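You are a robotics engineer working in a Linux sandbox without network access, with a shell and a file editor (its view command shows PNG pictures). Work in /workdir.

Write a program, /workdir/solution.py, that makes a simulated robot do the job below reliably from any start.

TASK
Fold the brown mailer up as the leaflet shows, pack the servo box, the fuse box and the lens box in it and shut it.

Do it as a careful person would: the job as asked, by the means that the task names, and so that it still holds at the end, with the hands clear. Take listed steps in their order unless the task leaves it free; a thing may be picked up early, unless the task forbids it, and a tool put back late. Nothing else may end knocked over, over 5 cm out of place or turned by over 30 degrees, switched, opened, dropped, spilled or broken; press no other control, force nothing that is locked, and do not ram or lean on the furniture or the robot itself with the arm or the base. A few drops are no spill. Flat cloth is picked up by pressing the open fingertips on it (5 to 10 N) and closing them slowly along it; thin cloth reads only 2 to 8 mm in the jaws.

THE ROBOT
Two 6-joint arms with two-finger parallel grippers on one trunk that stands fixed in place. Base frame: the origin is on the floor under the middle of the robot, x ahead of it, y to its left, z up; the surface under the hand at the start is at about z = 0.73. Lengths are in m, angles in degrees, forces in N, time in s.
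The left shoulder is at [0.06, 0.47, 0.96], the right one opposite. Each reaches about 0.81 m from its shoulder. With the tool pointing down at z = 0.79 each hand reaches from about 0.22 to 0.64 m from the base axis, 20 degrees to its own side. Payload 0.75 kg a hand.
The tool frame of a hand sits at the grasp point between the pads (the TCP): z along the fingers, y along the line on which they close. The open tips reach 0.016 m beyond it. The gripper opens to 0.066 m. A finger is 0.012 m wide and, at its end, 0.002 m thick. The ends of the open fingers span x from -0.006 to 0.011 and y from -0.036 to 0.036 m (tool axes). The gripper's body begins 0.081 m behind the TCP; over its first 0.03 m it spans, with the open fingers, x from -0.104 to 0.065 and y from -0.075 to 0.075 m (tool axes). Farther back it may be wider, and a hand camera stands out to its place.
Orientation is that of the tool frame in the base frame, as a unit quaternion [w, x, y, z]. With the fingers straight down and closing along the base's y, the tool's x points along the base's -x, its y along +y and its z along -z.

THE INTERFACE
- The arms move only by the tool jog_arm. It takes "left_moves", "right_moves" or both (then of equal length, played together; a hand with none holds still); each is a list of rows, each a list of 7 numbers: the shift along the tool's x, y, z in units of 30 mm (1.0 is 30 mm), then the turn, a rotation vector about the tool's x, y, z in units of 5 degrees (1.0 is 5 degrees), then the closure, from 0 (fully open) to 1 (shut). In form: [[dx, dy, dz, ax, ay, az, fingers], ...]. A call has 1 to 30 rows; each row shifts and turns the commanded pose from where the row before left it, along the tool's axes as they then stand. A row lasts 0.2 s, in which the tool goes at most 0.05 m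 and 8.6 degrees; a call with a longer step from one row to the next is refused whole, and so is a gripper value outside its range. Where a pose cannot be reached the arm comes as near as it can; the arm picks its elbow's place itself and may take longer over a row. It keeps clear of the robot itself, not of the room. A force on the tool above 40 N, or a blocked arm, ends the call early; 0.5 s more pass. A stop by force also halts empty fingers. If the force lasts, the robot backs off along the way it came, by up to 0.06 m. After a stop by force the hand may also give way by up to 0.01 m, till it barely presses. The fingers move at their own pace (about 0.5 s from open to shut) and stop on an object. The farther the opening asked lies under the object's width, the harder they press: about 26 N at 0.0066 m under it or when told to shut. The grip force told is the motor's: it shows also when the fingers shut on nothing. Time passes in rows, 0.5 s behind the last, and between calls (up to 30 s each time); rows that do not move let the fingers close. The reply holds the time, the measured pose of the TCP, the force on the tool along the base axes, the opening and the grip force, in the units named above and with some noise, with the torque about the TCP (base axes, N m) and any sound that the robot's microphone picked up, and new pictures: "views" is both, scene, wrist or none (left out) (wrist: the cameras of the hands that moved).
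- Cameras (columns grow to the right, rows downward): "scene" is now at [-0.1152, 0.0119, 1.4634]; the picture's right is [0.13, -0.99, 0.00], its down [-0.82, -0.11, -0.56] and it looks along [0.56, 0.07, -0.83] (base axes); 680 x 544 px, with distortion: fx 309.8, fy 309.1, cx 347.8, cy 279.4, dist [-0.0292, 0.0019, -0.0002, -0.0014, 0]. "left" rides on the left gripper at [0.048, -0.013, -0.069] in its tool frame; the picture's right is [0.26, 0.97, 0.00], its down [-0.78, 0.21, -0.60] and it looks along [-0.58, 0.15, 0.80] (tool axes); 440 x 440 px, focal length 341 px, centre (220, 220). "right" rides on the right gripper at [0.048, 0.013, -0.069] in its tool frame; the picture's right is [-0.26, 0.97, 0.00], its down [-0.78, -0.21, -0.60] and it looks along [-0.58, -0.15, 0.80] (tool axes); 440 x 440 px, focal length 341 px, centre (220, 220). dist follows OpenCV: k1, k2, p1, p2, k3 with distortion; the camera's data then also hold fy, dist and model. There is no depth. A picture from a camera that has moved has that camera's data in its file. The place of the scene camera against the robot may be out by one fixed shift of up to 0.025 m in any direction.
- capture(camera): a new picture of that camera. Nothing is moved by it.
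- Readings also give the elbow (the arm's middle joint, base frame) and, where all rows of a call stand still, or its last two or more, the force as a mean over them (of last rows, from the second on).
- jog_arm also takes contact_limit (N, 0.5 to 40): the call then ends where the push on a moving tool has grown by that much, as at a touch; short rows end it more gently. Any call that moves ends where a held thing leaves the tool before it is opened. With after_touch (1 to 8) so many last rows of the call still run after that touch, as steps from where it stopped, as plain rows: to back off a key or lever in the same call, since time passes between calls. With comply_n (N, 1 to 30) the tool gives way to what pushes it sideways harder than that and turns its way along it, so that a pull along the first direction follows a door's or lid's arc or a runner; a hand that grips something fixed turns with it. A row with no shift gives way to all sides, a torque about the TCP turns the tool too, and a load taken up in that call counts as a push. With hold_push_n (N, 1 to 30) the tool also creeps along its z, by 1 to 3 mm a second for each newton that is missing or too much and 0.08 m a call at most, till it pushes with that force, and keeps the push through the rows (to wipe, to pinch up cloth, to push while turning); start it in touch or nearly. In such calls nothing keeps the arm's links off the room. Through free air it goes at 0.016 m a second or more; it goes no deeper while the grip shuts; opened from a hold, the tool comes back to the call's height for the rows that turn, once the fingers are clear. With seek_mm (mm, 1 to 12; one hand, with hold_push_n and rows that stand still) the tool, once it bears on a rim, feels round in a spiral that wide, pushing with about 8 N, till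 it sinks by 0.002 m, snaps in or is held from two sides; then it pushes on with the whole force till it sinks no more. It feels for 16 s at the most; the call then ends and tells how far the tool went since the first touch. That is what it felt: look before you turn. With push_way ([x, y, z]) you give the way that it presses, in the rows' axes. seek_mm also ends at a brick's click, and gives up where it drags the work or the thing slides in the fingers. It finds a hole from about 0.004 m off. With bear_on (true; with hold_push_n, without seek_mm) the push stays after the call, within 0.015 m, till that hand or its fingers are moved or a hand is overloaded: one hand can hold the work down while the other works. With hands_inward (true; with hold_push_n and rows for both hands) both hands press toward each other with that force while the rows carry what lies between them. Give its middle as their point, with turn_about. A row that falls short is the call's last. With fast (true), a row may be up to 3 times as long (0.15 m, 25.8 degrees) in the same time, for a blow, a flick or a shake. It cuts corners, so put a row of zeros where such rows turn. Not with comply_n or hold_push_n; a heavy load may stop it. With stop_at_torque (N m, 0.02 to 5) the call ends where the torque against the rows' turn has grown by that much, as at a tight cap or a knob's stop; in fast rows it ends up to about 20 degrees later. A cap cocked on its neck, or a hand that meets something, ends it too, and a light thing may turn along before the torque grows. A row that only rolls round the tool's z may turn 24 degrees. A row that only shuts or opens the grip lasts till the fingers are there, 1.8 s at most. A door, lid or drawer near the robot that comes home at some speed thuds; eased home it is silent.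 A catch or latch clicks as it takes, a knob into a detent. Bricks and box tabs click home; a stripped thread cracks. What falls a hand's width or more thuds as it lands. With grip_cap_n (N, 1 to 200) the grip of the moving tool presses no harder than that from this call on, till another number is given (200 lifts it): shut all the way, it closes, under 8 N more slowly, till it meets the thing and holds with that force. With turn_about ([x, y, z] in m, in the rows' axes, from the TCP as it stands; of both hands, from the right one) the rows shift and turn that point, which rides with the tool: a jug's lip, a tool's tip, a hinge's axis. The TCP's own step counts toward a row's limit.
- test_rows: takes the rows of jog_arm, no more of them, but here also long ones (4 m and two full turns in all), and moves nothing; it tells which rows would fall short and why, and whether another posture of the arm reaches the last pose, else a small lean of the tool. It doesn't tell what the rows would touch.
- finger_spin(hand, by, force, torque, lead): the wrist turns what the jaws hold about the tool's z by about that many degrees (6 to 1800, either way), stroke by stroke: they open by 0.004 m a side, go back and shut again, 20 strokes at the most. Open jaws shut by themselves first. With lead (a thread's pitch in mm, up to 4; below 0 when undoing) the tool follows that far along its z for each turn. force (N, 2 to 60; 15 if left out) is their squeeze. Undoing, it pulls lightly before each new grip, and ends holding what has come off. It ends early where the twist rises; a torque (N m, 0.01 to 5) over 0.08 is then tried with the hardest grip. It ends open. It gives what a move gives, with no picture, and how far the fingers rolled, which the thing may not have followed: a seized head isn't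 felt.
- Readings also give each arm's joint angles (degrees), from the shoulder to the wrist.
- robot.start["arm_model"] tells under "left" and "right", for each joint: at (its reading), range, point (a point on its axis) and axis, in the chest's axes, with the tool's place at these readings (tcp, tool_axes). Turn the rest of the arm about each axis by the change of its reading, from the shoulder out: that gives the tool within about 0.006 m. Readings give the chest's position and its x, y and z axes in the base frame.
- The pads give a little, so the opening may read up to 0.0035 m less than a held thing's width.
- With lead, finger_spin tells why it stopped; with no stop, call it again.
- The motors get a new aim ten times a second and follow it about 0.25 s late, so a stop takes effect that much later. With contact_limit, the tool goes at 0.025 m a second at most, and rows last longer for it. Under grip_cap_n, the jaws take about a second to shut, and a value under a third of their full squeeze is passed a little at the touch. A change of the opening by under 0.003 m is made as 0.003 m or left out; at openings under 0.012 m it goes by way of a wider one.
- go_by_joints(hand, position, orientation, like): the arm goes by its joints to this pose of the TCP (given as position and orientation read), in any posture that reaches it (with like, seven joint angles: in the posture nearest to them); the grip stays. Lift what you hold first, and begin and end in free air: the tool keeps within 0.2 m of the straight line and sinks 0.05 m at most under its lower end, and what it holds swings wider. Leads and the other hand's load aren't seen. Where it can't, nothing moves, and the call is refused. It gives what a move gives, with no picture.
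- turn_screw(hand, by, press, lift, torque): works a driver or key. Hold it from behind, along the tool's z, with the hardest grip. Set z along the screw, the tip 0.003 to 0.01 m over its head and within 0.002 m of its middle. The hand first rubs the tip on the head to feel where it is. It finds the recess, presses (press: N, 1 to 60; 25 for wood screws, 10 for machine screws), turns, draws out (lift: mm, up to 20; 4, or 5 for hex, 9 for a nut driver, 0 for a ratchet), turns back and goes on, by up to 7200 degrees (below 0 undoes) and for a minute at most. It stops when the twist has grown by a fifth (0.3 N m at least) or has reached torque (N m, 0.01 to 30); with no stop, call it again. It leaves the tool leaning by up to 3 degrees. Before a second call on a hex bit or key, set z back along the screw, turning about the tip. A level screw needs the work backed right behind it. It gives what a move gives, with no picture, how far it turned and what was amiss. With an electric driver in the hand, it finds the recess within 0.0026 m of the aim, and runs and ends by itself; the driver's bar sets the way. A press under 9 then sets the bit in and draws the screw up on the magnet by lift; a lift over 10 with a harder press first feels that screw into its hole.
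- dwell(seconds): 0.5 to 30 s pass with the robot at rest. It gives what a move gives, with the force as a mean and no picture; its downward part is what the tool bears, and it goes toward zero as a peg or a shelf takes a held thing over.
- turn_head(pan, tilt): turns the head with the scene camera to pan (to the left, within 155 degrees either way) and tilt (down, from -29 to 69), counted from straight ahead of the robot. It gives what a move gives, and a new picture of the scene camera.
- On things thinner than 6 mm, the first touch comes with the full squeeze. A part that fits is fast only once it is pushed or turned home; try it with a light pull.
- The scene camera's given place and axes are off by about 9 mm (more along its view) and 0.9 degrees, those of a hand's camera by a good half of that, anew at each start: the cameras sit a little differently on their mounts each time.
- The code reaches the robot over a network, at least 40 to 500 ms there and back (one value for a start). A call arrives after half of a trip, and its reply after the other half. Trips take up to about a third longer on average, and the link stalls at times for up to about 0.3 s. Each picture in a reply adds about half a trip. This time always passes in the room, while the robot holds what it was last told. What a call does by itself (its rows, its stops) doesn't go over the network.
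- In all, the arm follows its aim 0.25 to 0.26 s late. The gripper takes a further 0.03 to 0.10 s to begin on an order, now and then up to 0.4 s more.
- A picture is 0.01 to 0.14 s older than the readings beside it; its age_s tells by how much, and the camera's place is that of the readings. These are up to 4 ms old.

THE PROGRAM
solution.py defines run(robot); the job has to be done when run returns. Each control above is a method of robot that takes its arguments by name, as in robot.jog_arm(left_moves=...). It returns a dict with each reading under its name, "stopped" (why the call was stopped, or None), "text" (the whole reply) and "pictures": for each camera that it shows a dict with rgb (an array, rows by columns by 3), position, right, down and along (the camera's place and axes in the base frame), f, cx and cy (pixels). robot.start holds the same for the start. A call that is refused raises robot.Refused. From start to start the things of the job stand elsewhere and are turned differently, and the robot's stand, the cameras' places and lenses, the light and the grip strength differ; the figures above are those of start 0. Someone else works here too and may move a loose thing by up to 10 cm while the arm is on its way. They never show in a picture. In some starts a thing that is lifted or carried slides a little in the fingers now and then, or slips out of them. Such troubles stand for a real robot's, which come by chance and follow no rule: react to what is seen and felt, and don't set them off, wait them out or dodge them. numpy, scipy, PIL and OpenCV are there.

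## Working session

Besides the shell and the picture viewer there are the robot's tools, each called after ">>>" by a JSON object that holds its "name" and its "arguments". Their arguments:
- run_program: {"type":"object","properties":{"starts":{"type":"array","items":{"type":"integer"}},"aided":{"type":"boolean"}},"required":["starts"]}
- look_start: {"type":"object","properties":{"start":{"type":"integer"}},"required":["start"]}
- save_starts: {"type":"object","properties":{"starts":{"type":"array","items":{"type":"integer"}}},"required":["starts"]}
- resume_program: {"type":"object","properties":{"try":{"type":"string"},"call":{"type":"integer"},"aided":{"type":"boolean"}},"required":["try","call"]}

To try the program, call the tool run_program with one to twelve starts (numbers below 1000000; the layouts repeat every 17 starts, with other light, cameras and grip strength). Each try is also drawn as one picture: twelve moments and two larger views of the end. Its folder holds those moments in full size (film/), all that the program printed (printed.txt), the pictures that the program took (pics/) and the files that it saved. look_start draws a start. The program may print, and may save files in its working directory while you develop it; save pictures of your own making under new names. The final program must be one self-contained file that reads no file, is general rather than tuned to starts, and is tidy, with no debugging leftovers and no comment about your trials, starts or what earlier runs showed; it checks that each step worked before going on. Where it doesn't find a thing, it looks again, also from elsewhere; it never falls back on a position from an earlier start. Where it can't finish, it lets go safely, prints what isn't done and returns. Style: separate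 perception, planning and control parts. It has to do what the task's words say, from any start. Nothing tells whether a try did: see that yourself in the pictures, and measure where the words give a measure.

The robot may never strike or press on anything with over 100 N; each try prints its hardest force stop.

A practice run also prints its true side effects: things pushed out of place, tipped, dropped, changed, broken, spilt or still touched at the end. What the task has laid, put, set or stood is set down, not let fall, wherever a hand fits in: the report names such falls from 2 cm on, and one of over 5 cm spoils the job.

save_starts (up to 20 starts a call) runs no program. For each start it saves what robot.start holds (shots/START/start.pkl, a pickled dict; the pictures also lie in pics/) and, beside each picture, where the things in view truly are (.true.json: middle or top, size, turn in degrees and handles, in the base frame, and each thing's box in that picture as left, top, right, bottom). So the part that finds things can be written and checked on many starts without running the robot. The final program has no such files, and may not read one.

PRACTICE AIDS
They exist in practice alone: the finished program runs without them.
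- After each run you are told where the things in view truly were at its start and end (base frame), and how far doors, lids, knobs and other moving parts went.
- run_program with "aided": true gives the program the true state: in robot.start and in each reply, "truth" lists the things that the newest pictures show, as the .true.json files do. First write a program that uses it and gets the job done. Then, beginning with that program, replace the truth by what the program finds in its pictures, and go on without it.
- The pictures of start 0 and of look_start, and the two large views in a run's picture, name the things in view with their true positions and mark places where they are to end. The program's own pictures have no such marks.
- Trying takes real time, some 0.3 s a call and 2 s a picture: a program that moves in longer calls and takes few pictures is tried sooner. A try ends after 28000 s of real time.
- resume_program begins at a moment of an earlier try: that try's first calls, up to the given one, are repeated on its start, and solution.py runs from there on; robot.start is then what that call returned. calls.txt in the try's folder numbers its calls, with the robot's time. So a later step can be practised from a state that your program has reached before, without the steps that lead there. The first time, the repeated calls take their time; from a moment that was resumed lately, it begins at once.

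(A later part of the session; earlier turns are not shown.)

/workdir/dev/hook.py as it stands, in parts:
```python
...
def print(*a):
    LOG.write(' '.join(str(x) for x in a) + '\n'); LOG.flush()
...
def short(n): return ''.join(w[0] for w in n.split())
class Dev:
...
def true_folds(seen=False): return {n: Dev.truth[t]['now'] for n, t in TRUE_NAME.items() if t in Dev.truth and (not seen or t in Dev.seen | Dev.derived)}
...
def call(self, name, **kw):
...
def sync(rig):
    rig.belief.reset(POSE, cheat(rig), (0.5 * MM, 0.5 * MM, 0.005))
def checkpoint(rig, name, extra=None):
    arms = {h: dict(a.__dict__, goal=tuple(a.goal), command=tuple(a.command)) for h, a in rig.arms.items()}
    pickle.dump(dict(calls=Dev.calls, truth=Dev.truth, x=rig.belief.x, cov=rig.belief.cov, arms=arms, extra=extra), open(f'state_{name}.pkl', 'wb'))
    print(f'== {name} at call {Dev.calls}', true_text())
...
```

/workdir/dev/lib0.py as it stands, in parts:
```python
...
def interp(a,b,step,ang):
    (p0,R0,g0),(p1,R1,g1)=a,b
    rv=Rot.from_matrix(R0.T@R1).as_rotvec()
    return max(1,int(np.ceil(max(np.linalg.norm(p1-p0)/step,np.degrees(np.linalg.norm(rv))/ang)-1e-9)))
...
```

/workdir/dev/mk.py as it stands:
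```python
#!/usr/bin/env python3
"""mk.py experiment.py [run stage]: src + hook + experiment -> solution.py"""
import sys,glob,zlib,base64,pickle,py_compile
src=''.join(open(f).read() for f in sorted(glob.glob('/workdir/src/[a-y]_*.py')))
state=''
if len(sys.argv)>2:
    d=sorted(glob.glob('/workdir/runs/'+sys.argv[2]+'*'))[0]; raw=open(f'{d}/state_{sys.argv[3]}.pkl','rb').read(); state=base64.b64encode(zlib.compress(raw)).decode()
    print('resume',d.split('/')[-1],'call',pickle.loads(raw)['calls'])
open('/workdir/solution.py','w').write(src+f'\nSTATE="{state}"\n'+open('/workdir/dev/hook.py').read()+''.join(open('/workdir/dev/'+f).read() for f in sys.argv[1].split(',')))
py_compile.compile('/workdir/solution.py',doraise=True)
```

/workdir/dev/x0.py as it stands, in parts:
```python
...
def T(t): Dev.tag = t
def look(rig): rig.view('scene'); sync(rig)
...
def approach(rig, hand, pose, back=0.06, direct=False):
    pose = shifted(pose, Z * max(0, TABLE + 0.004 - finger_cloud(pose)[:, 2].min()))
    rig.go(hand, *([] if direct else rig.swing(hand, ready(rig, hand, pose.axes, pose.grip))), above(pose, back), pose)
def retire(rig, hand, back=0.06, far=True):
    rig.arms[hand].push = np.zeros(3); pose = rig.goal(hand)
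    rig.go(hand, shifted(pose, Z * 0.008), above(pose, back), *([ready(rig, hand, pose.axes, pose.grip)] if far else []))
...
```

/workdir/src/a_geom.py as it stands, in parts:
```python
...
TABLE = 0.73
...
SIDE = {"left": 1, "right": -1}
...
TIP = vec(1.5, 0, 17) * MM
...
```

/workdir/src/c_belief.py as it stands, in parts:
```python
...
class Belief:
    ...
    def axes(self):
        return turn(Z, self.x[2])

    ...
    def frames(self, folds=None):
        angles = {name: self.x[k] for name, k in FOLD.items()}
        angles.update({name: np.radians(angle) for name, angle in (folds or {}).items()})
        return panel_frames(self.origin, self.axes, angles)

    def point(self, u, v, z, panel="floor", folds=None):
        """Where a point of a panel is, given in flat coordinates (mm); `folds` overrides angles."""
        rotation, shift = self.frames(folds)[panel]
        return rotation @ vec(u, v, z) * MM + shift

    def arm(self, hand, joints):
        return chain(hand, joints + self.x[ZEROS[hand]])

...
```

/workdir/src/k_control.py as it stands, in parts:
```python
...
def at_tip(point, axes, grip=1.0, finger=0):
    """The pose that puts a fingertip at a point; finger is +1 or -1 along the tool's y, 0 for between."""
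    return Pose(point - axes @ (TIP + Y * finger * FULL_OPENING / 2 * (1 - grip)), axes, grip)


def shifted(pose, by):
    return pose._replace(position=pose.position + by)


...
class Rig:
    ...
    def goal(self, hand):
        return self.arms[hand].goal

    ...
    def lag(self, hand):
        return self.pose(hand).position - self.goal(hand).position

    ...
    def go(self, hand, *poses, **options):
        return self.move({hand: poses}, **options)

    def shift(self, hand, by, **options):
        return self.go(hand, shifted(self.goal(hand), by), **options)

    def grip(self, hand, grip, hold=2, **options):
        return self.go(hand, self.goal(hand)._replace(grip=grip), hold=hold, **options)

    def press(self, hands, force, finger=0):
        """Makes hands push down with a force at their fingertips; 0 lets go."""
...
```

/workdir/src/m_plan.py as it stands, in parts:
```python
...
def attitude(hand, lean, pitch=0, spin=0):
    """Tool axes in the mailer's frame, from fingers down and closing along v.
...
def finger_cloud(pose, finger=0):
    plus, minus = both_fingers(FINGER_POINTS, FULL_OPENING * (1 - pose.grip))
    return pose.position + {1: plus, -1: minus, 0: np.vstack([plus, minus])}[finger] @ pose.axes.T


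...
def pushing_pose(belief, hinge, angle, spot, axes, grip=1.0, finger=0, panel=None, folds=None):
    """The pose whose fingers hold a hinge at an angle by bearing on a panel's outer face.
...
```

```bash
cd /workdir && bash dev/L 0 999 150
```

```text
/workdir/runs/062_start4
      {'f': 91.1, 'b': 89.7, 'rbe': 89.6, 'rw': 4.8, 'ro': 90.0, 'rt': 70.2, 'ri': 109.9}
#232 press6 r:8,-89,22 e1,4,2 F4,4,9 w8.4/20 M391,27,11 f=91 b=90 l=-2 lfe=109 lbe=116 lw=-4 rbe=90 ro=90 rt=71 ri=110
      {'f': 91.1, 'b': 89.7, 'rbe': 89.6, 'rw': 4.8, 'ro': 90.0, 'rt': 70.6, 'ri': 109.5}
#233 press12 r:8,-89,22 e0,4,2 F4,7,13 w8.4/21 M391,27,11 f=91 b=90 l=-2 lfe=109 lbe=116 lw=-4 rbe=90 ro=90 rt=71 ri=109
      {'f': 91.1, 'b': 89.7, 'rbe': 89.6, 'rw': 4.8, 'ro': 89.9, 'rt': 71.2, 'ri': 109.0}
#234 press20 r:8,-90,22 e0,4,2 F6,7,18 w8.4/21 M391,26,11 f=91 b=90 l=-2 lfe=109 lbe=116 lw=-4 rbe=90 ro=90 rt=73 ri=107
      {'f': 91.1, 'b': 89.7, 'rbe': 89.5, 'rw': 4.8, 'ro': 89.9, 'rt': 73.0, 'ri': 107.2}
#235 press28 r:8,-90,21 e-0,4,1 F8,9,23 w8.4/21 M391,26,11 f=91 b=90 l=-2 lfe=109 lbe=116 lw=-3 rbe=90 ro=90 rt=77 ri=104
      {'f': 91.1, 'b': 89.7, 'rbe': 89.5, 'rw': 4.8, 'ro': 89.8, 'rt': 76.7, 'ri': 103.6}
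#236 press28 r:8,-90,21 e-0,4,1 F2,5,-4 w8.4/20 M391,26,11 f=91 b=90 l=-2 lfe=109 lbe=116 lw=-3 rbe=90 ro=90 rt=78 ri=102
#237 open r:9,-88,22 e1,5,2 F4,6,-4 w16.4/0 M391,26,11 f=91 b=90 l=-2 lfe=109 lbe=116 lw=-3 rbe=90 ro=90 rt=78 ri=101
      {'f': 91.2, 'b': 89.7, 'rbe': 89.5, 'rw': 4.8, 'ro': 89.7, 'rt': 77.9, 'ri': 101.2}
#238 low r:9,-87,9 e-2,2,-2 F-4,-6,4 w16.4/0 M391,26,11 f=91 b=90 l=-2 lfe=109 lbe=116 lw=-3 rbe=90 ro=90 rt=78 ri=101
#239 low r:9,-88,9 e-1,2,-2 F-5,-7,4 w8.2/33 M390,28,11 f=91 b=90 l=-2 lfe=111 lbe=117 lw=-4 rbe=90 ro=90 rt=79 ri=102
      {'f': 91.3, 'b': 89.7, 'rbe': 89.6, 'ro': 90.0, 'rt': 78.9, 'ri': 101.5}
#240 press10 r:9,-88,9 e-1,2,-2 F2,3,9 w8.2/33 M390,28,11 f=91 b=90 l=-2 lfe=111 lbe=117 lw=-4 rbe=90 ro=90 rt=79 ri=101
      {'f': 91.3, 'b': 89.7, 'rbe': 89.6, 'ro': 90.0, 'rt': 79.0, 'ri': 101.4}
#241 press20 r:9,-88,9 e-2,1,-2 F3,3,17 w8.2/33 M390,27,11 f=91 b=90 l=-2 lfe=111 lbe=117 lw=-4 rbe=90 ro=90 rt=79 ri=101
      {'f': 91.3, 'b': 89.8, 'rbe': 89.5, 'ro': 89.9, 'rt': 79.4, 'ri': 101.0}
#242 press20 r:9,-88,9 e-2,1,-2 F-1,-0,-5 w8.2/33 M390,27,11 f=91 b=90 l=-2 lfe=111 lbe=117 lw=-4 rbe=90 ro=90 rt=79 ri=101
#243 open r:10,-86,11 e-1,3,-0 F0,2,-4 w26.2/0 M390,27,11 f=91 b=90 l=-2 lfe=111 lbe=117 lw=-4 rbe=90 ro=90 rt=79 ri=100
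      {'f': 91.3, 'b': 89.8, 'rbe': 89.5, 'ro': 89.6, 'rt': 79.3, 'ri': 99.9}
#244 open r:-22,-90,82 e1,-0,-2 F4,6,-3 w26.2/0 M390,27,11 f=91 b=90 l=-2 lfe=111 lbe=117 lw=-4 rbe=90 ro=90 rt=79 ri=100
      {'f': 91.3, 'b': 89.8, 'rbe': 89.5, 'rw': 4.8, 'ro': 89.6, 'rt': 79.3, 'ri': 99.9}
#245 open r:7,-58,70 e-3,-3,-2 F-4,-5,2 w66.0/0 M390,27,11 f=91 b=90 l=-2 lfe=111 lbe=117 lw=-4 rbe=90 ro=90 rt=79 ri=100 right hand out of reach, app
Traceback (most recent call last):
  File "solution.py", line 798, in run
    try: main(rig, extra)
         ~~~~^^^^^^^^^^^^
  File "solution.py", line 1035, in main
    rig.go(h, look_pose(h, b.point(0, -85, 5), 0.17, b.axes @ attitude(h, 10, -24, 240))); rig.view(h)
    ~~~~~~^^^^^^^^^^^^^^^^^^^^^^^^^^^^^^^^^^^^^^^^^^^^^^^^^^^^^^^^^^^^^^^^^^^^^^^^^^^^^^^
  File "solution.py", line 642, in go
    return self.move({hand: poses}, **options)
           ~~~~~~~~~^^^^^^^^^^^^^^^^^^^^^^^^^^
  File "solution.py", line 816, in move
    return _move(self, paths, *a, **kw)
  File "solution.py", line 631, in move
    raise Failure(f"a move was cut short: {reply['stopped'] or 'out of reach'}")
<run_path>.Failure: a move was cut short: out of reach
```

```bash
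cd /workdir && cat > dev/x4.py <<'E'
def exact(): print('     ', {short(n): a for n, a in true_folds(True).items() if n.startswith('right') or n in ('front', 'back')})
def main(rig, extra):
    h = 'right'; b = rig.belief; Dev.finger[h] = 0; sync(rig); exact()
    T('ease'); rig.go(h, rig.goal(h), hold=4, grip_cap_n=6)
    for f in (6, 12):
        T(f'press{f}'); rig.arms[h].push = -Z * f; rig.go(h, rig.goal(h), hold=4); exact()
    rig.arms[h].push = -Z * 0; rig.go(h, rig.goal(h), hold=1)
    T('open'); rig.grip(h, 0.7, grip_cap_n=200); exact(); rig.shift(h, -rig.goal(h).axes[:, 2] * 0.06); sync(rig)
    def top(z, u=0): return at_tip(b.point(u, -88.0, z), b.axes @ attitude(h, 0, -24, 180), 1.0)
    rig.go(h, top(80), hold=2); rig.go(h, shifted(top(68), -rig.lag(h) * (1, 1, 0)), step=0.004); rig.shift(h, -Z * 0.004)
    for f in (8, 16, 26):
        T(f'press{f}'); rig.press([h], f); exact()
    rig.press([h], 0); rig.shift(h, Z * 0.04); rig.call('dwell', seconds=8); exact(); checkpoint(rig, 'R')
E
python3 dev/mk.py x0.py,x4.py 060 S2
```

```text
resume 060_start4 call 231
```

>>> {"name": "resume_program", "arguments": {"try": "060_start4", "call": 231, "aided": true}}

```text
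start 4: the program ran to its end; ended at 548 s after 18 calls; force stops 0; side effects: mailer left back ear is still touched; mailer left front ear is still touched; mailer left dust is still touched; picture: runs/063_start4/film.png
truly, at the start (base frame, m): brown mailer middle [0.306, 0.06, 0.731], turned -89.0 degrees; servo box middle [0.438, -0.231, 0.739], turned -18.0 degrees; brown mailer inside top [0.31, 0.06, 0.733], turned -89.0 degrees; fuse box middle [0.296, 0.344, 0.739], turned -11.0 degrees; lens box middle [0.403, 0.298, 0.739], turned 87.0 degrees; brown mailer right outer wall middle [0.307, -0.063, 0.731], turned to -0.0 degrees (shut 90.0, open 0.0); brown mailer right wall top middle [0.307, -0.096, 0.731], turned to 0.0 degrees (shut 90.0, open 0.0); brown mailer right back ear middle [0.392, -0.054, 0.731], turned to 0.0 degrees (shut 90.0, open 0.0); brown mailer right inner wall middle [0.308, -0.129, 0.731], turned to 0.0 degrees (shut 90.0, open 0.0); brown mailer left back ear middle [0.39, 0.175, 0.731], turned to 0.0 degrees (shut 90.0, open 0.0); brown mailer right front ear middle [0.222, -0.056, 0.731], turned to -0.0 degrees (shut 90.0, open 0.0); brown mailer left inner wall middle [0.304, 0.248, 0.731], turned to 0.0 degrees (shut 90.0, open 0.0); brown mailer left wall top middle [0.305, 0.215, 0.731], turned to 0.0 degrees (shut 90.0, open 0.0); brown mailer right lid wing middle [0.478, -0.043, 0.731], turned to 0.0 degrees (shut 90.0, open 0.0); brown mailer back wall middle [0.392, 0.06, 0.731], turned to -0.0 degrees (shut 90.0, open 0.0); brown mailer left outer wall middle [0.305, 0.183, 0.731], turned to -0.0 degrees (shut 90.0, open 0.0)
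truly, at the end (base frame, m): brown mailer middle [0.39, 0.027, 0.731], turned -79.0 degrees; brown mailer inside top [0.394, 0.027, 0.733], turned -79.0 degrees; fuse box middle [0.296, 0.344, 0.739], turned -11.0 degrees; lens box middle [0.403, 0.298, 0.739], turned 87.0 degrees; brown mailer left back ear middle [0.409, 0.11, 0.76], turned to 116.2 degrees (shut 90.0, open 0.0); brown mailer left front ear middle [0.343, 0.1, 0.759], turned to 109.8 degrees (shut 90.0, open 0.0); brown mailer right wall top middle [0.407, -0.062, 0.791], turned to 85.5 degrees (shut 90.0, open 0.0); brown mailer right lid wing middle [0.466, -0.064, 0.846], turned to 4.8 degrees (shut 90.0, open 0.0); brown mailer left outer wall middle [0.367, 0.147, 0.732], turned to 0.7 degrees (shut 90.0, open 0.0); brown mailer right inner wall middle [0.407, -0.058, 0.762], turned to 93.7 degrees (shut 90.0, open 0.0); brown mailer back wall middle [0.446, 0.037, 0.761], turned to 89.8 degrees (shut 90.0, open 0.0); brown mailer right outer wall middle [0.408, -0.065, 0.761], turned to 89.5 degrees (shut 90.0, open 0.0); brown mailer left lid wing middle [0.429, 0.14, 0.846], turned to -3.4 degrees (shut 90.0, open 0.0); brown mailer front wall middle [0.335, 0.016, 0.761], turned to 91.2 degrees (shut 90.0, open 0.0); brown mailer right back ear middle [0.438, -0.056, 0.76], turned to 89.5 degrees (shut 90.0, open 0.0); brown mailer lid middle [0.448, 0.038, 0.845], turned to -1.9 degrees (shut 90.0, open 0.0)
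truly, parts that move: brown mailer right outer wall turns from 90 (shut) to 0 (open) degrees: -0 at the start, -0 to 90.4 on the way, 89.5 at the end; brown mailer right wall top turns from 90 (shut) to 0 (open) degrees: 0 at the start, 0 to 85.5 on the way, 85.5 at the end; brown mailer right back ear turns from 90 (shut) to 0 (open) degrees: 0 at the start, 0 to 90 on the way, 89.5 at the end; brown mailer right inner wall turns from 90 (shut) to 0 (open) degrees: 0 at the start, 0 to 109.9 on the way, 93.7 at the end; brown mailer left back ear turns from 90 (shut) to 0 (open) degrees: 0 at the start, 0 to 116.4 on the way, 116.2 at the end; brown mailer right front ear turns from 90 (shut) to 0 (open) degrees: -0 at the start, -0 to -0 on the way, -0 at the end; brown mailer left inner wall turns from 90 (shut) to 0 (open) degrees: 0 at the start, 0 to 0 on the way, 0 at the end; brown mailer left wall top turns from 90 (shut) to 0 (open) degrees: 0 at the start, 0 to 0 on the way, 0 at the end
```

```bash
cd /workdir && bash dev/L 0 999 190 | sed -E 's/ f=.* ro=/ ro=/'
```

```text
/workdir/runs/063_start4
      {'f': 91.1, 'b': 89.7, 'rbe': 89.6, 'rw': 4.8, 'ro': 90.0, 'rt': 70.2, 'ri': 109.9}
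#232 ease r:8,-89,22 e1,4,2 F-4,-6,5 w8.4/21 M391,27,11 ro=90 rt=70 ri=110
#233 press6 r:8,-89,22 e0,4,2 F2,4,10 w8.4/21 M391,27,11 ro=90 rt=71 ri=109
      {'f': 91.1, 'b': 89.7, 'rbe': 89.6, 'rw': 4.8, 'ro': 90.0, 'rt': 70.9, 'ri': 109.2}
#234 press12 r:8,-90,22 e0,4,2 F4,6,14 w8.4/20 M391,27,11 ro=90 rt=72 ri=109
      {'f': 91.1, 'b': 89.7, 'rbe': 89.5, 'rw': 4.8, 'ro': 89.9, 'rt': 71.6, 'ri': 108.6}
#235 press12 r:8,-89,22 e0,4,2 F1,3,-4 w8.4/21 M391,27,11 ro=90 rt=72 ri=108
#236 open r:10,-89,23 e2,5,2 F4,6,-4 w19.4/0 M391,27,11 ro=90 rt=77 ri=102
      {'f': 91.2, 'b': 89.7, 'rbe': 89.5, 'rw': 4.8, 'ro': 89.7, 'rt': 76.7, 'ri': 102.4}
#237 open r:-17,-93,73 e0,0,-2 F5,7,-4 w19.4/0 M391,26,11 ro=90 rt=77 ri=102
#238 open r:1,-88,78 e1,-0,-2 F-5,-6,2 w0.0/23 M391,26,11 ro=90 rt=77 ri=102
#239 open r:1,-90,66 e2,-1,-2 F1,0,3 w0.0/23 M390,26,11 ro=90 rt=78 ri=102
#240 open r:1,-89,64 e2,-1,0 F-0,-3,6 w0.0/23 M390,26,11 ro=90 rt=80 ri=99 heard: click, click
#241 press8 r:1,-89,64 e2,-1,0 F-0,-3,8 w0.0/23 M390,26,11 ro=90 rt=80 ri=99
#242 press8 r:1,-89,64 e2,-1,0 F1,-1,12 w0.0/23 M390,26,11 ro=90 rt=80 ri=99
      {'f': 91.2, 'b': 89.8, 'rbe': 89.8, 'rw': 4.8, 'ro': 90.3, 'rt': 80.4, 'ri': 98.8}
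#243 press16 r:1,-90,64 e2,-2,-0 F1,-2,15 w0.0/23 M390,26,11 ro=90 rt=80 ri=99
#244 press16 r:1,-90,64 e2,-1,-0 F3,-0,18 w0.0/23 M390,26,11 ro=90 rt=83 ri=96
      {'f': 91.2, 'b': 89.8, 'rbe': 89.5, 'rw': 4.8, 'ro': 89.6, 'rt': 82.7, 'ri': 96.5}
#245 press26 r:1,-90,64 e2,-2,-0 F2,1,21 w0.0/23 M390,26,11 ro=90 rt=83 ri=96
#246 press26 r:1,-90,63 e2,-2,-1 F6,3,24 w0.0/23 M390,26,11 ro=90 rt=85 ri=94
      {'f': 91.2, 'b': 89.8, 'rbe': 89.5, 'rw': 4.8, 'ro': 89.5, 'rt': 84.8, 'ri': 94.5}
#247 press26 r:2,-88,65 e3,-0,1 F2,1,-3 w0.0/24 M390,26,11 ro=90 rt=86 ri=94
#248 press26 r:1,-88,102 e2,-0,-1 F-0,-0,-5 w0.0/24 M390,26,11 ro=90 rt=86 ri=94
#249 press26 M390,27,11 ro=90 rt=86 ri=94
      {'f': 91.2, 'b': 89.8, 'rbe': 89.5, 'rw': 4.8, 'ro': 89.5, 'rt': 85.5, 'ri': 93.7}
== R at call 249 M390,27,11 ro=90 rt=86 ri=94
```

```bash
cd /workdir && sed -E "s/ M([0-9]+,-?[0-9]+),73[12],/ M\1,/; s/,t0//" runs/045*/log.txt | sed -n '18,62p' | cut -c1-130; cat dev/x1.py dev/x2.py | cut -c1-250
```

```text
#67 open l:-11,206,164 e0,1,1 F3,-6,-1 w66.0/0 M288,12,-1 lt=1 li=17
#68 open M288,12,-1 lt=1 li=17 scene
#69 nip r:0,-153,12 e0,-0,1 F1,0,2 w65.6/0 M288,12,-1 lt=1 li=17
#70 land r:1,-152,4 e1,1,1 F-0,-2,3 w65.6/0 M288,12,-1 lt=1 li=17
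#71 land r:-0,-153,2 e0,-1,-1 F2,2,6 w66.0/1 M288,12,-1 lt=1 li=17
#72 land r:-1,-153,2 e-0,-1,-1 F4,6,11 w66.0/1 M288,11,-1 lt=1 li=17
#73 shut r:-1,-155,2 e-0,-0,-1 F3,4,14 w61.4/6 M287,10,-1 lt=1 li=17
#74 again r:-1,-153,3 e-0,-1,-0 F2,2,-4 w66.0/0 M287,11,-1 lt=1 li=17
#75 again r:-0,-152,11 e-0,-1,-0 F-2,-3,1 w66.0/0 M287,11,-1 lt=1 li=17
#76 land r:1,-150,3 e0,-1,0 F-2,-4,3 w66.0/0 M287,11,-1 lt=1 li=17
#77 land r:0,-150,2 e-0,-0,-1 F2,-0,6 w66.0/0 M287,11,-1 lt=1 li=17
#78 land r:-0,-150,2 e-0,-1,-1 F4,4,14 w66.0/0 M287,11,-1 lt=1 li=17
#79 shut r:-0,-151,2 e-0,-1,-1 F4,4,16 w65.0/7 M287,11,-1 lt=1 li=17
#80 roll4 r:-0,-151,2 e0,-0,-1 F-1,-4,16 w64.8/6 M287,11,-1 lt=1 li=17 rt=4 ri=4
#81 roll21 r:0,-151,3 e0,-0,-1 F-2,-6,18 w64.0/6 M287,11,-1 lt=1 li=17 rt=13 ri=13
#82 roll42 r:0,-151,4 e0,0,-2 F-4,-8,21 w61.4/6 M287,11,-1 lt=1 li=17 rt=9 ri=42
#83 roll20 r:0,-154,3 e0,-3,-1 F2,3,6 w61.2/4 M287,11,-1 lt=1 li=17 rt=2 ri=24
#84 open r:0,-152,4 e1,-2,-1 F4,7,-1 w66.0/0 M287,12,-1 lt=1 li=17 rt=1 ri=18
#85 open r:-11,-205,163 e1,-1,1 F3,6,-2 w66.0/0 M287,12,-1 lt=1 li=17 rt=1 ri=18
#86 open M287,12,-1 lt=1 li=17 rt=1 ri=18 scene
== I at call 86 M287,12,-1 lt=1 li=17 rt=1 ri=18
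def main(rig, extra):
    anchor(rig, 'left', 180, 40, 35, 0, 0); checkpoint(rig, 'AN')
    g = pry(rig, 'right', 'right wing', 'right wing', (184, -132.4), -1, lambda t: attitude('right', t, 0, 0), [(0, 4, 0, 15), (4, 4, 0, 15), (8, 5, 0, 15), (12, 8, 0, 15), (18, 12, 0, 15), (25, 20, 0, 14), (32, 35, 0, 13), (38, 50, 0, 10), (40, 52, 
    rig.view('right')
def main(rig, extra):
    Dev.verbose = False; rng = np.random.default_rng(1); out = []
    for h in SIDE: rig.jump(h, home(h))
    PLAY[:] = 0
    for c, lean in (((0.36, 0.12, 0.83), 20), ((0.44, 0.2, 0.83), 0), ((0.3, 0.28, 0.86), 40)):
        base = {h: Pose(vec(c[0], SIDE[h] * c[1], c[2]), attitude(h, lean), 0.0) for h in SIDE}
        rig.move({h: [base[h]] for h in SIDE}); off = np.zeros(3); ro = np.zeros(3)
        for k in range(40):
            size = rng.choice([0.002, 0.005, 0.012, 0.03]); d = rng.normal(size=3); d *= size / np.linalg.norm(d)
            if np.abs(off + d).max() > 0.03: d = -d
            off = off + d; ro = 0.9 * ro + rng.normal(size=3) * size; step = rng.choice([0.004, 0.012, 0.03])
            rig.move({h: [Pose(base[h].position + off, from_rotvec(ro) @ base[h].axes, 0.0)] for h in SIDE}, step=step)
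            r1 = {h: read_joints(rig.reply, h) for h in SIDE}
            if k % 8 == 7: rig.call('dwell', seconds=2)
            out.append((size, step, {h: (rig.arms[h].joints.copy(), r1[h], read_joints(rig.reply, h)) for h in SIDE}))
    pickle.dump(out, open('id.pkl', 'wb'))
```

```bash
cd /workdir && cat > dev/x4.py <<'E'
def exact(): print('     ', {short(n): a for n, a in true_folds(True).items()})
WALL_KEYS = np.array([  # outer, top, inner, reach, lean, pitch, spin, width, u, force
    (0, 0, 22, 49, 44, 0, 90, 40, 20, 0), (3, 5, 36, 43, 44, 0, 90, 40, 20, 1), (45, 10, 36, 43, 34, -8, 125, 37, 12, 1.5), (88, 8, 32, 43, 16, -22, 175, 34, 6, 1.5),
    (68, 2, 26, 10, 18, -22, 175, 34, 6, 0), (90, 10, 30, 10, 14, -24, 180, 34, 8, 3),
    (91, 40, 36, 10, 8, -24, 180, 34, 8, 8), (91, 68, 38, 10, 3, -24, 180, 34, 8, 7), (91, 88, 40, 11, 0, -24, 180, 34, 8, 5),
    (90, 85, 62, 27, 0, -24, 180, 34, 8, 3), (90, 80, 85, 42, 0, -24, 180, 28, 8, 2)], float)
def wall_at(b, hand, t):
    s = SIDE[hand]
    al, top, inner, d, lean, pitch, spin, w, u, force = [np.interp(t, range(len(WALL_KEYS)), c) for c in WALL_KEYS.T]
    f = {hand + ' outer': al, hand + ' top': top, hand + ' inner': inner}
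    pose = pushing_pose(b, hand + ' inner', inner, (u, s * (159 + d)), b.axes @ attitude(hand, lean, pitch, spin), 1 - w / 66, s, folds=f)
    pose = shifted(pose, Z * max(0, TABLE + 0.003 - finger_cloud(pose)[:, 2].min()))
    return pose, force * b.frames(f)[hand + ' inner'][0][:, 2]
def wall_steps(rig, hand, ts):
    b = rig.belief; arm = rig.arms[hand]; arm.pusher = TIP + Y * SIDE[hand] * 0.018
    for t in ts:
        T(f'wall{t}'); arm.push = wall_at(b, hand, t)[1]; rig.go(hand, *[wall_at(b, hand, x)[0] for x in (t - 0.375, t - 0.25, t - 0.125, t)], step=0.008, hold=1 if t > 5 else 0)
def lock(rig, h):
    b = rig.belief; arm = rig.arms[h]; sync(rig)
    def pinch(z=20): return at_tip(b.point(10, SIDE[h] * 89.7, z), b.axes @ attitude(h, 0, -24, 180), 1.0)
    arm.push = np.zeros(3); arm.pusher = TIP; T('pinch'); rig.go(h, pinch()._replace(grip=0.75), hold=2); rig.go(h, pinch(), hold=6, grip_cap_n=10)
    for f in (12, 24):
        T(f'press{f}'); arm.push = -Z * f; rig.go(h, rig.goal(h), hold=3)
    arm.push = -Z * 12; rig.go(h, rig.goal(h))
def main(rig, extra):
    Dev.finger['right'] = 0; lock(rig, 'right'); checkpoint(rig, 'R')
    h = 'left'; T('off'); rig.arms[h].push = np.zeros(3); rig.shift(h, Z * 0.012 + rig.belief.axes @ Y * 0.01, step=0.004); retire(rig, h); look(rig); b = rig.belief
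    Dev.finger[h] = 1; first = wall_at(b, h, 0)[0]; checkpoint(rig, 'R2')
    T('wall'); approach(rig, h, shifted(first, b.axes @ Y * 0.025))
    wall_steps(rig, h, np.arange(0.5, 8.01, 0.5)); rig.call('dwell', seconds=5)
    wall_steps(rig, h, np.arange(8.5, 10.01, 0.5)); checkpoint(rig, 'L1'); lock(rig, h); checkpoint(rig, 'L2')
E
python3 dev/mk.py x0.py,x4.py 060 S1
```

```text
resume 060_start4 call 228
```

>>> {"name": "resume_program", "arguments": {"try": "060_start4", "call": 228, "aided": true}}

```text
start 4: the program ran to its end; ended at 578 s after 35 calls; force stops 0; side effects: mailer left back ear is still touched; mailer right side is still touched; mailer right inner is still touched; picture: runs/064_start4/film.png
truly, at the start (base frame, m): brown mailer middle [0.306, 0.06, 0.731], turned -89.0 degrees; servo box middle [0.438, -0.231, 0.739], turned -18.0 degrees; brown mailer inside top [0.31, 0.06, 0.733], turned -89.0 degrees; fuse box middle [0.296, 0.344, 0.739], turned -11.0 degrees; lens box middle [0.403, 0.298, 0.739], turned 87.0 degrees; brown mailer right outer wall middle [0.307, -0.063, 0.731], turned to -0.0 degrees (shut 90.0, open 0.0); brown mailer right wall top middle [0.307, -0.096, 0.731], turned to 0.0 degrees (shut 90.0, open 0.0); brown mailer right back ear middle [0.392, -0.054, 0.731], turned to 0.0 degrees (shut 90.0, open 0.0); brown mailer right inner wall middle [0.308, -0.129, 0.731], turned to 0.0 degrees (shut 90.0, open 0.0); brown mailer left back ear middle [0.39, 0.175, 0.731], turned to 0.0 degrees (shut 90.0, open 0.0); brown mailer right front ear middle [0.222, -0.056, 0.731], turned to -0.0 degrees (shut 90.0, open 0.0); brown mailer left inner wall middle [0.304, 0.248, 0.731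], turned to 0.0 degrees (shut 90.0, open 0.0); brown mailer left wall top middle [0.305, 0.215, 0.731], turned to 0.0 degrees (shut 90.0, open 0.0); brown mailer right lid wing middle [0.478, -0.043, 0.731], turned to 0.0 degrees (shut 90.0, open 0.0); brown mailer back wall middle [0.392, 0.06, 0.731], turned to -0.0 degrees (shut 90.0, open 0.0); brown mailer left outer wall middle [0.305, 0.183, 0.731], turned to -0.0 degrees (shut 90.0, open 0.0)
truly, at the end (base frame, m): brown mailer middle [0.391, 0.021, 0.732], turned -79.0 degrees; brown mailer inside top [0.395, 0.022, 0.733], turned -79.0 degrees; fuse box middle [0.296, 0.344, 0.739], turned -11.0 degrees; lens box middle [0.403, 0.298, 0.739], turned 87.0 degrees; brown mailer right inner wall middle [0.406, -0.06, 0.764], turned to 93.9 degrees (shut 90.0, open 0.0); brown mailer right outer wall middle [0.408, -0.071, 0.761], turned to 89.1 degrees (shut 90.0, open 0.0); brown mailer right wall top middle [0.408, -0.068, 0.791], turned to 76.4 degrees (shut 90.0, open 0.0); brown mailer left outer wall middle [0.368, 0.142, 0.732], turned to 0.3 degrees (shut 90.0, open 0.0); brown mailer right back ear middle [0.438, -0.061, 0.759], turned to 89.5 degrees (shut 90.0, open 0.0); brown mailer left front ear middle [0.338, 0.106, 0.763], turned to 83.5 degrees (shut 90.0, open 0.0); brown mailer right front ear middle [0.373, -0.074, 0.763], turned to 89.4 degrees (shut 90.0, open 0.0); brown mailer left back ear middle [0.404, 0.119, 0.76], turned to 82.8 degrees (shut 90.0, open 0.0); brown mailer left wall top middle [0.361, 0.175, 0.732], turned to -1.0 degrees (shut 90.0, open 0.0); brown mailer left inner wall middle [0.356, 0.202, 0.747], turned to 30.6 degrees (shut 90.0, open 0.0); brown mailer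 right lid wing middle [0.462, -0.071, 0.846], turned to 4.8 degrees (shut 90.0, open 0.0); brown mailer back wall middle [0.446, 0.032, 0.761], turned to 91.2 degrees (shut 90.0, open 0.0)
truly, parts that move: brown mailer right outer wall turns from 90 (shut) to 0 (open) degrees: -0 at the start, -0 to 90.6 on the way, 89.1 at the end; brown mailer right wall top turns from 90 (shut) to 0 (open) degrees: 0 at the start, -0.6 to 98.5 on the way, 76.4 at the end; brown mailer right back ear turns from 90 (shut) to 0 (open) degrees: 0 at the start, 0 to 93.7 on the way, 89.5 at the end; brown mailer right inner wall turns from 90 (shut) to 0 (open) degrees: 0 at the start, 0 to 93.9 on the way, 93.9 at the end; brown mailer left back ear turns from 90 (shut) to 0 (open) degrees: 0 at the start, 0 to 113.6 on the way, 82.8 at the end; brown mailer right front ear turns from 90 (shut) to 0 (open) degrees: -0 at the start, -0 to 96.5 on the way, 89.4 at the end; brown mailer left inner wall turns from 90 (shut) to 0 (open) degrees: 0 at the start, 0 to 61.2 on the way, 30.6 at the end; brown mailer left wall top turns from 90 (shut) to 0 (open) degrees: 0 at the start, -1 to 11.2 on the way, -1 at the end
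```

```bash
cd /workdir && bash dev/L 0 999 170
```

```text
/workdir/runs/064_start4
#229 pinch r:9,-83,21 e-2,6,1 F-5,-7,6 w19.2/19 M391,23,10 f=89 b=88 lfe=106 lbe=113 lw=-1 rfe=90 rbe=90 ro=90 rt=83 ri=83
#230 pinch r:10,-83,21 e-1,6,1 F-4,-5,5 w19.6/11 M391,23,10 f=89 b=88 lfe=106 lbe=113 lw=-1 rfe=90 rbe=90 ro=90 rt=83 ri=83
#231 press12 r:9,-84,21 e-1,6,1 F5,7,15 w19.4/11 M391,23,10 f=89 b=88 lfe=106 lbe=113 lw=-1 rfe=89 rbe=89 ro=89 rt=85 ri=81
#232 press24 r:9,-84,20 e-2,5,1 F7,9,21 w19.6/11 M391,23,10 f=89 b=88 lfe=106 lbe=113 lw=-1 rfe=89 rbe=89 ro=89 rt=84 ri=82
#233 press24 r:9,-84,20 e-2,5,0 F2,5,6 w19.6/11 M391,23,10 f=89 b=88 lfe=106 lbe=113 lw=-1 rfe=89 rbe=89 ro=89 rt=84 ri=82
== R at call 233 M391,23,10 f=89 b=88 lfe=106 lbe=113 lw=-1 rfe=89 rbe=89 ro=89 rt=84 ri=82
   near l:lw=4
#234 off l:5,63,61 e0,-2,-0 F3,-4,-6 w17.0/0 M391,23,10 f=84 b=84 lfe=94 lbe=89 lw=-1 rfe=89 rbe=89 ro=89 rt=84 ri=82
   near l:lw=5
#235 off l:-6,216,180 e0,-1,1 F4,-3,-2 w17.0/0 M391,23,10 f=84 b=84 lfe=94 lw=-1 rfe=89 rbe=89 ro=89 rt=84 ri=83
#236 off M391,23,10 f=84 b=84 lfe=94 lbe=89 lw=-1 rfe=89 rbe=89 ro=89 ri=83 scene
== R2 at call 236 M391,23,10 f=84 b=84 lfe=94 lbe=89 lw=-1 rfe=89 rbe=89 ro=89 ri=83
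#237 wall l:18,236,8 e-2,-1,-0 F-3,2,4 w40.0/0 M391,23,10 f=84 b=84 li=23 rfe=89 rbe=89 ro=89 ri=84
#238 wall0.5 l:18,205,15 e-2,-2,-0 F-2,3,-4 w39.8/0 M391,23,10 f=84 b=84 lbe=89 li=30 rfe=89 rbe=89 ro=89 ri=84
#239 wall1.0 l:18,198,26 e-1,-2,0 F-1,3,-4 w39.8/0 M391,23,10 f=84 b=84 lbe=89 lo=1 lt=3 li=39 rfe=89 rbe=89 ro=89 ri=84
#240 wall1.5 l:15,176,66 e-1,-2,1 F-0,2,-5 w40.0/0 M391,23,11 f=84 b=84 lbe=89 lo=14 lt=8 li=51 rfe=89 rbe=89 ro=89 ri=85
#241 wall2.0 l:9,142,92 e-3,-2,0 F-1,3,-5 w37.2/1 M391,22,11 f=84 b=84 lfe=94 lbe=89 lw=-1 lo=16 lt=11 li=61 rfe=89 rbe=89 ro=89 ri=85
#242 wall2.5 l:6,105,105 e-3,-3,1 F-3,5,1 w37.0/0 M391,22,11 f=84 b=84 lfe=94 lbe=89 lw=-1 rfe=89 rbe=89 ro=89 ri=86
#243 wall3.0 l:3,68,103 e-2,-3,-0 F-3,6,2 w34.0/0 M391,22,11 f=84 b=84 lfe=94 lbe=89 lw=-1 rfe=89 rbe=89 ro=89 ri=86
#244 wall3.5 l:5,98,94 e-1,-2,1 F6,-6,-3 w34.0/0 M391,22,11 f=84 b=84 lfe=94 lbe=89 lw=-1 lt=-1 rfe=89 rbe=89 ro=89 ri=86
#245 wall4.0 l:6,121,76 e1,-2,2 F0,-2,0 w34.0/0 M391,22,11 f=84 b=84 lfe=94 lbe=89 lw=-1 lt=-1 li=31 rfe=89 rbe=89 ro=89 ri=86
#246 wall4.5 l:4,100,77 e-2,-5,0 F-4,6,2 w34.0/0 M391,22,11 f=84 b=84 lfe=94 lbe=89 lw=-1 lt=-1 li=31 rfe=89 rbe=89 ro=89 ri=87
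#247 wall5.0 l:2,83,77 e-5,-6,-1 F-2,5,2 w34.0/0 M391,22,11 f=84 b=84 lfe=94 lbe=89 lw=-1 lt=-1 rfe=89 rbe=89 ro=89 ri=88
#248 wall5.5 l:0,79,71 e-6,-5,-4 F-4,6,1 w34.0/0 M391,22,11 f=84 b=84 lfe=94 lbe=89 lw=-1 lt=-1 rfe=89 rbe=89 ro=89 ri=88
#249 wall6.0 l:1,80,63 e-7,-0,-9 F-4,6,1 w34.0/0 M391,22,11 f=84 b=84 lfe=94 lbe=89 lw=-1 lt=-1 li=31 rfe=89 rbe=89 ro=89 ri=88
#250 wall6.5 l:5,84,57 e-4,6,-10 F-3,6,0 w34.0/0 M391,22,11 f=84 b=84 lfe=94 lbe=89 lw=-1 lt=-1 li=31 rfe=89 rbe=89 ro=89 ri=88
#251 wall7.0 l:8,87,53 e-2,11,-10 F-3,7,2 w34.0/0 M391,22,11 f=84 b=84 lfe=94 lbe=89 lw=-1 lt=-1 li=31 rfe=89 rbe=89 ro=89 ri=89
#252 wall7.5 l:9,87,51 e-1,12,-9 F-2,6,2 w34.0/0 M391,22,11 f=83 b=84 lfe=94 lbe=89 lw=-1 lt=-1 li=31 rfe=89 rbe=89 ro=89 ri=89
#253 wall8.0 l:11,87,49 e0,12,-7 F-4,6,2 w34.0/0 M391,22,11 f=83 b=84 lfe=94 lbe=89 lw=-1 lt=-1 li=31 rfe=89 rbe=89 ro=89 ri=89
#254 wall8.0 M391,21,11 f=83 b=83 lfe=94 lbe=88 lw=-1 lt=-1 li=31 rfe=89 rbe=89 ro=89 ri=90
#255 wall8.5 l:12,81,43 e2,10,-5 F-3,6,2 w34.0/0 M391,21,11 f=83 b=83 lfe=94 lbe=88 lw=-1 lt=-1 li=31 rfe=89 rbe=89 ro=89 ri=91
#256 wall9.0 l:11,78,37 e2,8,-3 F-4,5,2 w34.0/0 M391,21,11 f=83 b=83 lfe=94 lbe=88 lw=-1 lt=-1 li=31 rfe=89 rbe=89 ro=89 ri=91
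#257 wall9.5 l:12,76,30 e2,6,-1 F-1,3,2 w31.0/0 M391,21,11 f=83 b=83 lfe=94 lbe=88 lw=-1 lt=-1 li=31 rfe=89 rbe=89 ro=89 ri=91
#258 wall10.0 l:10,79,20 e1,6,-2 F1,-1,2 w28.0/0 M391,21,11 f=83 b=83 lfe=94 lbe=88 lt=-1 li=31 rfe=89 rbe=89 ro=89 ri=92
== L1 at call 258 M391,21,11 f=83 b=83 lfe=94 lbe=88 lt=-1 li=31 rfe=89 rbe=89 ro=89 ri=92
#259 pinch l:10,79,20 e1,-2,-0 F0,2,2 w17.0/0 M391,21,11 f=83 b=83 lfe=93 lbe=88 lt=-1 li=31 rfe=89 rbe=89 ro=89 ri=92
#260 pinch l:10,86,20 e0,-3,-0 F-1,2,2 w2.2/10 M391,21,11 f=83 b=83 lfe=93 lbe=91 lt=-1 li=31 rfe=89 rbe=89 ro=89 ri=92
#261 press12 l:6,90,13 e-4,1,-7 F2,-0,8 w2.6/9 M391,21,11 f=82 b=91 lfe=87 lbe=86 lt=-1 li=31 rfe=89 rbe=90 ro=89 ri=93
#262 press24 l:4,93,7 e-6,4,-13 F5,-3,13 w3.2/10 M391,21,11 f=82 b=91 lfe=84 lbe=82 lt=-1 li=31 rfe=89 rbe=90 ro=89 ri=94
#263 press24 l:4,93,7 e-7,3,-13 F1,-3,0 w2.8/9 M391,21,11 f=82 b=91 lfe=84 lbe=83 lt=-1 li=31 rfe=89 rbe=90 ro=89 ri=94
== L2 at call 263 M391,21,11 f=82 b=91 lfe=84 lbe=83 lt=-1 li=31 rfe=89 rbe=90 ro=89 ri=94
```

```bash
cd /workdir && for r in 060 059 058 057; do echo $r; grep -E "wall(0\.5|1\.|2\.|3\.0| )" runs/$r*/log.txt | sed -E 's/ M([0-9]+,-?[0-9]+),73[12],([0-9-]+),t0/ M\1,\2/; s/ (lfe|lbe|rfe|rbe|lw|rw|l|li|lt)=-?[0-9]+//g' | cut -c1-130; done; grep -n "WALL_KEYS = " -A2 runs/05[789]*/solution.py | cut -c1-260
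```

```text
060
#204 wall r:-6,-260,96 e9,-27,88 F1,0,2 w34.4/0 M391,8,7 f=75 b=77 ri=18
#205 wall r:-12,-231,7 e0,1,-1 F-4,-2,4 w34.4/0 M391,8,7 f=75 b=77 ri=18
#206 wall0.5 r:-9,-212,5 e4,-11,-3 F-6,-12,8 w34.6/0 M392,9,8 f=75 b=77 ri=17
#207 wall1.0 r:-8,-212,5 e7,-18,-3 F-9,-18,13 w33.6/0 M392,9,8 f=75 b=77 ri=17
#208 wall1.5 r:-6,-178,52 e1,-1,-2 F4,-0,-6 w34.4/0 M390,19,8 f=78 b=79 ro=13 rt=8 ri=35
#209 wall2.0 r:-6,-141,87 e-2,2,-2 F2,0,-4 w34.2/0 M390,19,8 f=78 b=79 ro=36 rt=10 ri=40
#210 wall2.5 r:0,-107,102 e-1,2,-0 F-3,-6,2 w34.2/0 M390,20,8 f=78 b=79 ro=56 rt=10 ri=40
#211 wall3.0 r:5,-70,100 e-1,3,-1 F-4,-6,3 w34.2/0 M390,20,8 f=78 b=79 ro=80 rt=9 ri=39
059
#204 wall r:-5,-257,96 e9,-28,88 F1,-0,2 w36.4/0 M391,8,7 f=75 b=77 ri=18
#205 wall r:-9,-228,7 e0,1,-1 F-4,-2,4 w36.4/0 M391,8,7 f=75 b=77 ri=18
#206 wall0.5 r:-3,-192,40 e5,-5,-1 F7,-1,-2 w36.4/1 M391,12,7 f=76 b=78 ro=3 rt=8 ri=39
#207 wall1.0 r:-2,-148,71 e2,-1,-2 F1,-2,-4 w36.2/0 M391,12,7 f=75 b=78 ro=19 rt=14 ri=65
#208 wall1.5 r:-1,-122,78 e-1,1,-1 F-1,-2,-2 w36.4/0 M391,12,7 f=76 b=78 ro=13 rt=9 ri=75
#209 wall2.0 r:3,-100,75 e-1,1,-3 F-5,-6,2 w36.6/0 M391,12,7 f=76 b=78 ro=15 rt=10 ri=89
#210 wall2.5 r:3,-93,74 e-3,2,-4 F-4,-7,2 w36.6/1 M391,12,7 f=76 b=78 ro=18 rt=10 ri=94
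#211 wall3.0 r:4,-85,73 e-4,3,-4 F-4,-8,3 w36.6/0 M391,12,8 f=76 b=78 ro=18 rt=10 ri=100
#212 wall3.0 l:5,69,51 e1,-0,1 F-4,1,17 w18.0/0 M391,12,8 f=81 b=85 ro=18 rt=10 ri=100
#213 wall3.0 l:7,69,49 e2,-1,1 F3,-3,16 w12.2/0 M391,12,8 f=86 b=87 ro=18 rt=10 ri=101
058
057
runs/057_start4/solution.py:1022:WALL_KEYS = np.array([  # outer, top, inner, reach, lean, pitch, spin, width, u, force
runs/057_start4/solution.py-1023-    (0, 0, 20, 37, 44, 0, 90, 0, 0, 0), (45, 8, 32, 25, 34, -8, 125, 0, 0, 1), (80, 8, 30, 10, 20, -20, 172, 0, 4, 1.5), (91, 12, 32, 9, 14, -24, 180, 40, 8, 3),
runs/057_start4/solution.py-1024-    (91, 40, 36, 9, 8, -24, 180, 40, 8, 7), (91, 68, 38, 9, 3, -24, 180, 40, 8, 6), (91, 88, 40, 10, 0, -24, 180, 40, 8, 5),
--
runs/058_start4/solution.py:1022:WALL_KEYS = np.array([  # outer, top, inner, reach, lean, pitch, spin, width, u, force
runs/058_start4/solution.py-1023-    (0, 0, 20, 37, 44, 0, 90, 0, 0, 0), (45, 8, 32, 25, 34, -8, 125, 0, 0, 1), (80, 8, 30, 10, 20, -20, 172, 0, 4, 1.5), (91, 12, 32, 9, 14, -24, 180, 40, 8, 3),
runs/058_start4/solution.py-1024-    (91, 40, 36, 9, 8, -24, 180, 40, 8, 7), (91, 68, 38, 9, 3, -24, 180, 40, 8, 6), (91, 88, 40, 10, 0, -24, 180, 40, 8, 5),
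--
runs/059_start4/solution.py:1022:WALL_KEYS = np.array([  # outer, top, inner, reach, lean, pitch, spin, width, u, force
runs/059_start4/solution.py-1023-    (0, 0, 20, 37, 44, 0, 90, 36, -10, 0), (45, 8, 32, 25, 34, -8, 125, 36, -4, 1), (80, 8, 30, 11, 20, -20, 172, 36, 4, 1.5), (90, 10, 30, 10, 14, -24, 180, 36, 8, 3),
runs/059_start4/solution.py-1024-    (91, 40, 36, 10, 8, -24, 180, 36, 8, 8), (91, 68, 38, 10, 3, -24, 180, 36, 8, 7), (91, 88, 40, 11, 0, -24, 180, 36, 8, 5),
```

```bash
cd /workdir && cat > dev/x5.py <<'E'
def exact(): print('     ', {short(n): a for n, a in true_folds(True).items()})
WALL_KEYS = np.array([  # outer, top, inner, reach, lean, pitch, spin, width, u, force
    (0, 0, 20, 52, 44, 0, 90, 40, 20, 0), (0, 3, 38, 49, 44, 0, 90, 40, 20, 1), (0, 3, 38, 27, 44, 0, 90, 40, 20, 1),
    (16, 9, 38, 26, 44, 0, 90, 40, 20, 2), (45, 10, 38, 30, 34, -8, 125, 37, 12, 2), (90, 8, 34, 35, 16, -22, 175, 34, 6, 2),
    (68, 2, 26, 9, 18, -22, 175, 34, 6, 0), (90, 10, 30, 9, 14, -24, 180, 34, 8, 3),
    (91, 40, 36, 9, 8, -24, 180, 34, 8, 8), (91, 68, 38, 9, 3, -24, 180, 34, 8, 7), (91, 88, 40, 10, 0, -24, 180, 34, 8, 5),
    (90, 85, 62, 27, 0, -24, 180, 34, 8, 3), (90, 80, 85, 42, 0, -24, 180, 28, 8, 2)], float)
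def wall_at(b, hand, t):
    s = SIDE[hand]
    al, top, inner, d, lean, pitch, spin, w, u, force = [np.interp(t, range(len(WALL_KEYS)), c) for c in WALL_KEYS.T]
    f = {hand + ' outer': al, hand + ' top': top, hand + ' inner': inner}
    pose = pushing_pose(b, hand + ' inner', inner, (u, s * (159 + d)), b.axes @ attitude(hand, lean, pitch, spin), 1 - w / 66, s, folds=f)
    pose = shifted(pose, Z * max(0, TABLE + 0.003 - finger_cloud(pose)[:, 2].min()))
    return pose, force * b.frames(f)[hand + ' inner'][0][:, 2]
def wall_steps(rig, hand, ts):
    b = rig.belief; arm = rig.arms[hand]; arm.pusher = TIP + Y * SIDE[hand] * 0.018; Dev.finger[hand] = SIDE[hand]
    for t in ts:
        T(f'wall{t}'); arm.push = wall_at(b, hand, t)[1]; rig.go(hand, *[wall_at(b, hand, x)[0] for x in (t - 0.375, t - 0.25, t - 0.125, t)], step=0.008, hold=1 if t > 7 else 0)
def pinch_pose(b, h, z=20, grip=1.0): return at_tip(b.point(10, SIDE[h] * 89.7, z), b.axes @ attitude(h, 0, -24, 180), grip)
def lock(rig, h):
    b = rig.belief; arm = rig.arms[h]; sync(rig); Dev.finger[h] = 0
    arm.push = np.zeros(3); arm.pusher = TIP; T('pinch'); rig.go(h, pinch_pose(b, h, grip=0.75), hold=2); rig.go(h, pinch_pose(b, h), hold=6, grip_cap_n=200)
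    for f in (14, 28):
        T(f'press{f}'); arm.push = -Z * f; rig.go(h, rig.goal(h), hold=3)
    arm.push = np.zeros(3); rig.go(h, rig.goal(h))
    T('open'); rig.grip(h, 0.7); rig.shift(h, -rig.goal(h).axes[:, 2] * 0.06); sync(rig)
    def top(z, u=0): return at_tip(b.point(u, SIDE[h] * 87.5, z), b.axes @ attitude(h, 0, -24, 180), 1.0)
    rig.go(h, top(76), hold=2); rig.go(h, shifted(top(64), -rig.lag(h) * (1, 1, 0)), step=0.004)
    T('seat'); rig.press([h], 30); rig.call('dwell', seconds=2); rig.press([h], 0); rig.shift(h, Z * 0.012)
def clamp(rig, h):
    b = rig.belief; T('clamp'); sync(rig)
    rig.go(h, pinch_pose(b, h, 75, 0.6), hold=1); rig.go(h, shifted(pinch_pose(b, h, 35, 0.6), -rig.lag(h) * (1, 1, 0))); rig.grip(h, 1.0, hold=4); rig.press([h], 8)
def main(rig, extra):
    lock(rig, 'right'); clamp(rig, 'right'); checkpoint(rig, 'R')
    h = 'left'; T('off'); rig.arms[h].push = np.zeros(3); rig.shift(h, Z * 0.012 + rig.belief.axes @ Y * 0.01, step=0.004); retire(rig, h); look(rig); b = rig.belief
    Dev.finger[h] = 1; first = wall_at(b, h, 0)[0]; checkpoint(rig, 'R2')
    T('wall'); approach(rig, h, shifted(first, b.axes @ Y * 0.02)); rig.go(h, first, step=0.008)
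    wall_steps(rig, h, np.arange(0.5, 10.01, 0.5)); rig.call('dwell', seconds=5)
    wall_steps(rig, h, np.arange(10.5, 12.01, 0.5)); checkpoint(rig, 'L1'); lock(rig, h); checkpoint(rig, 'L2')
E
python3 dev/mk.py x0.py,x5.py 060 S1
```

```text
resume 060_start4 call 228
```

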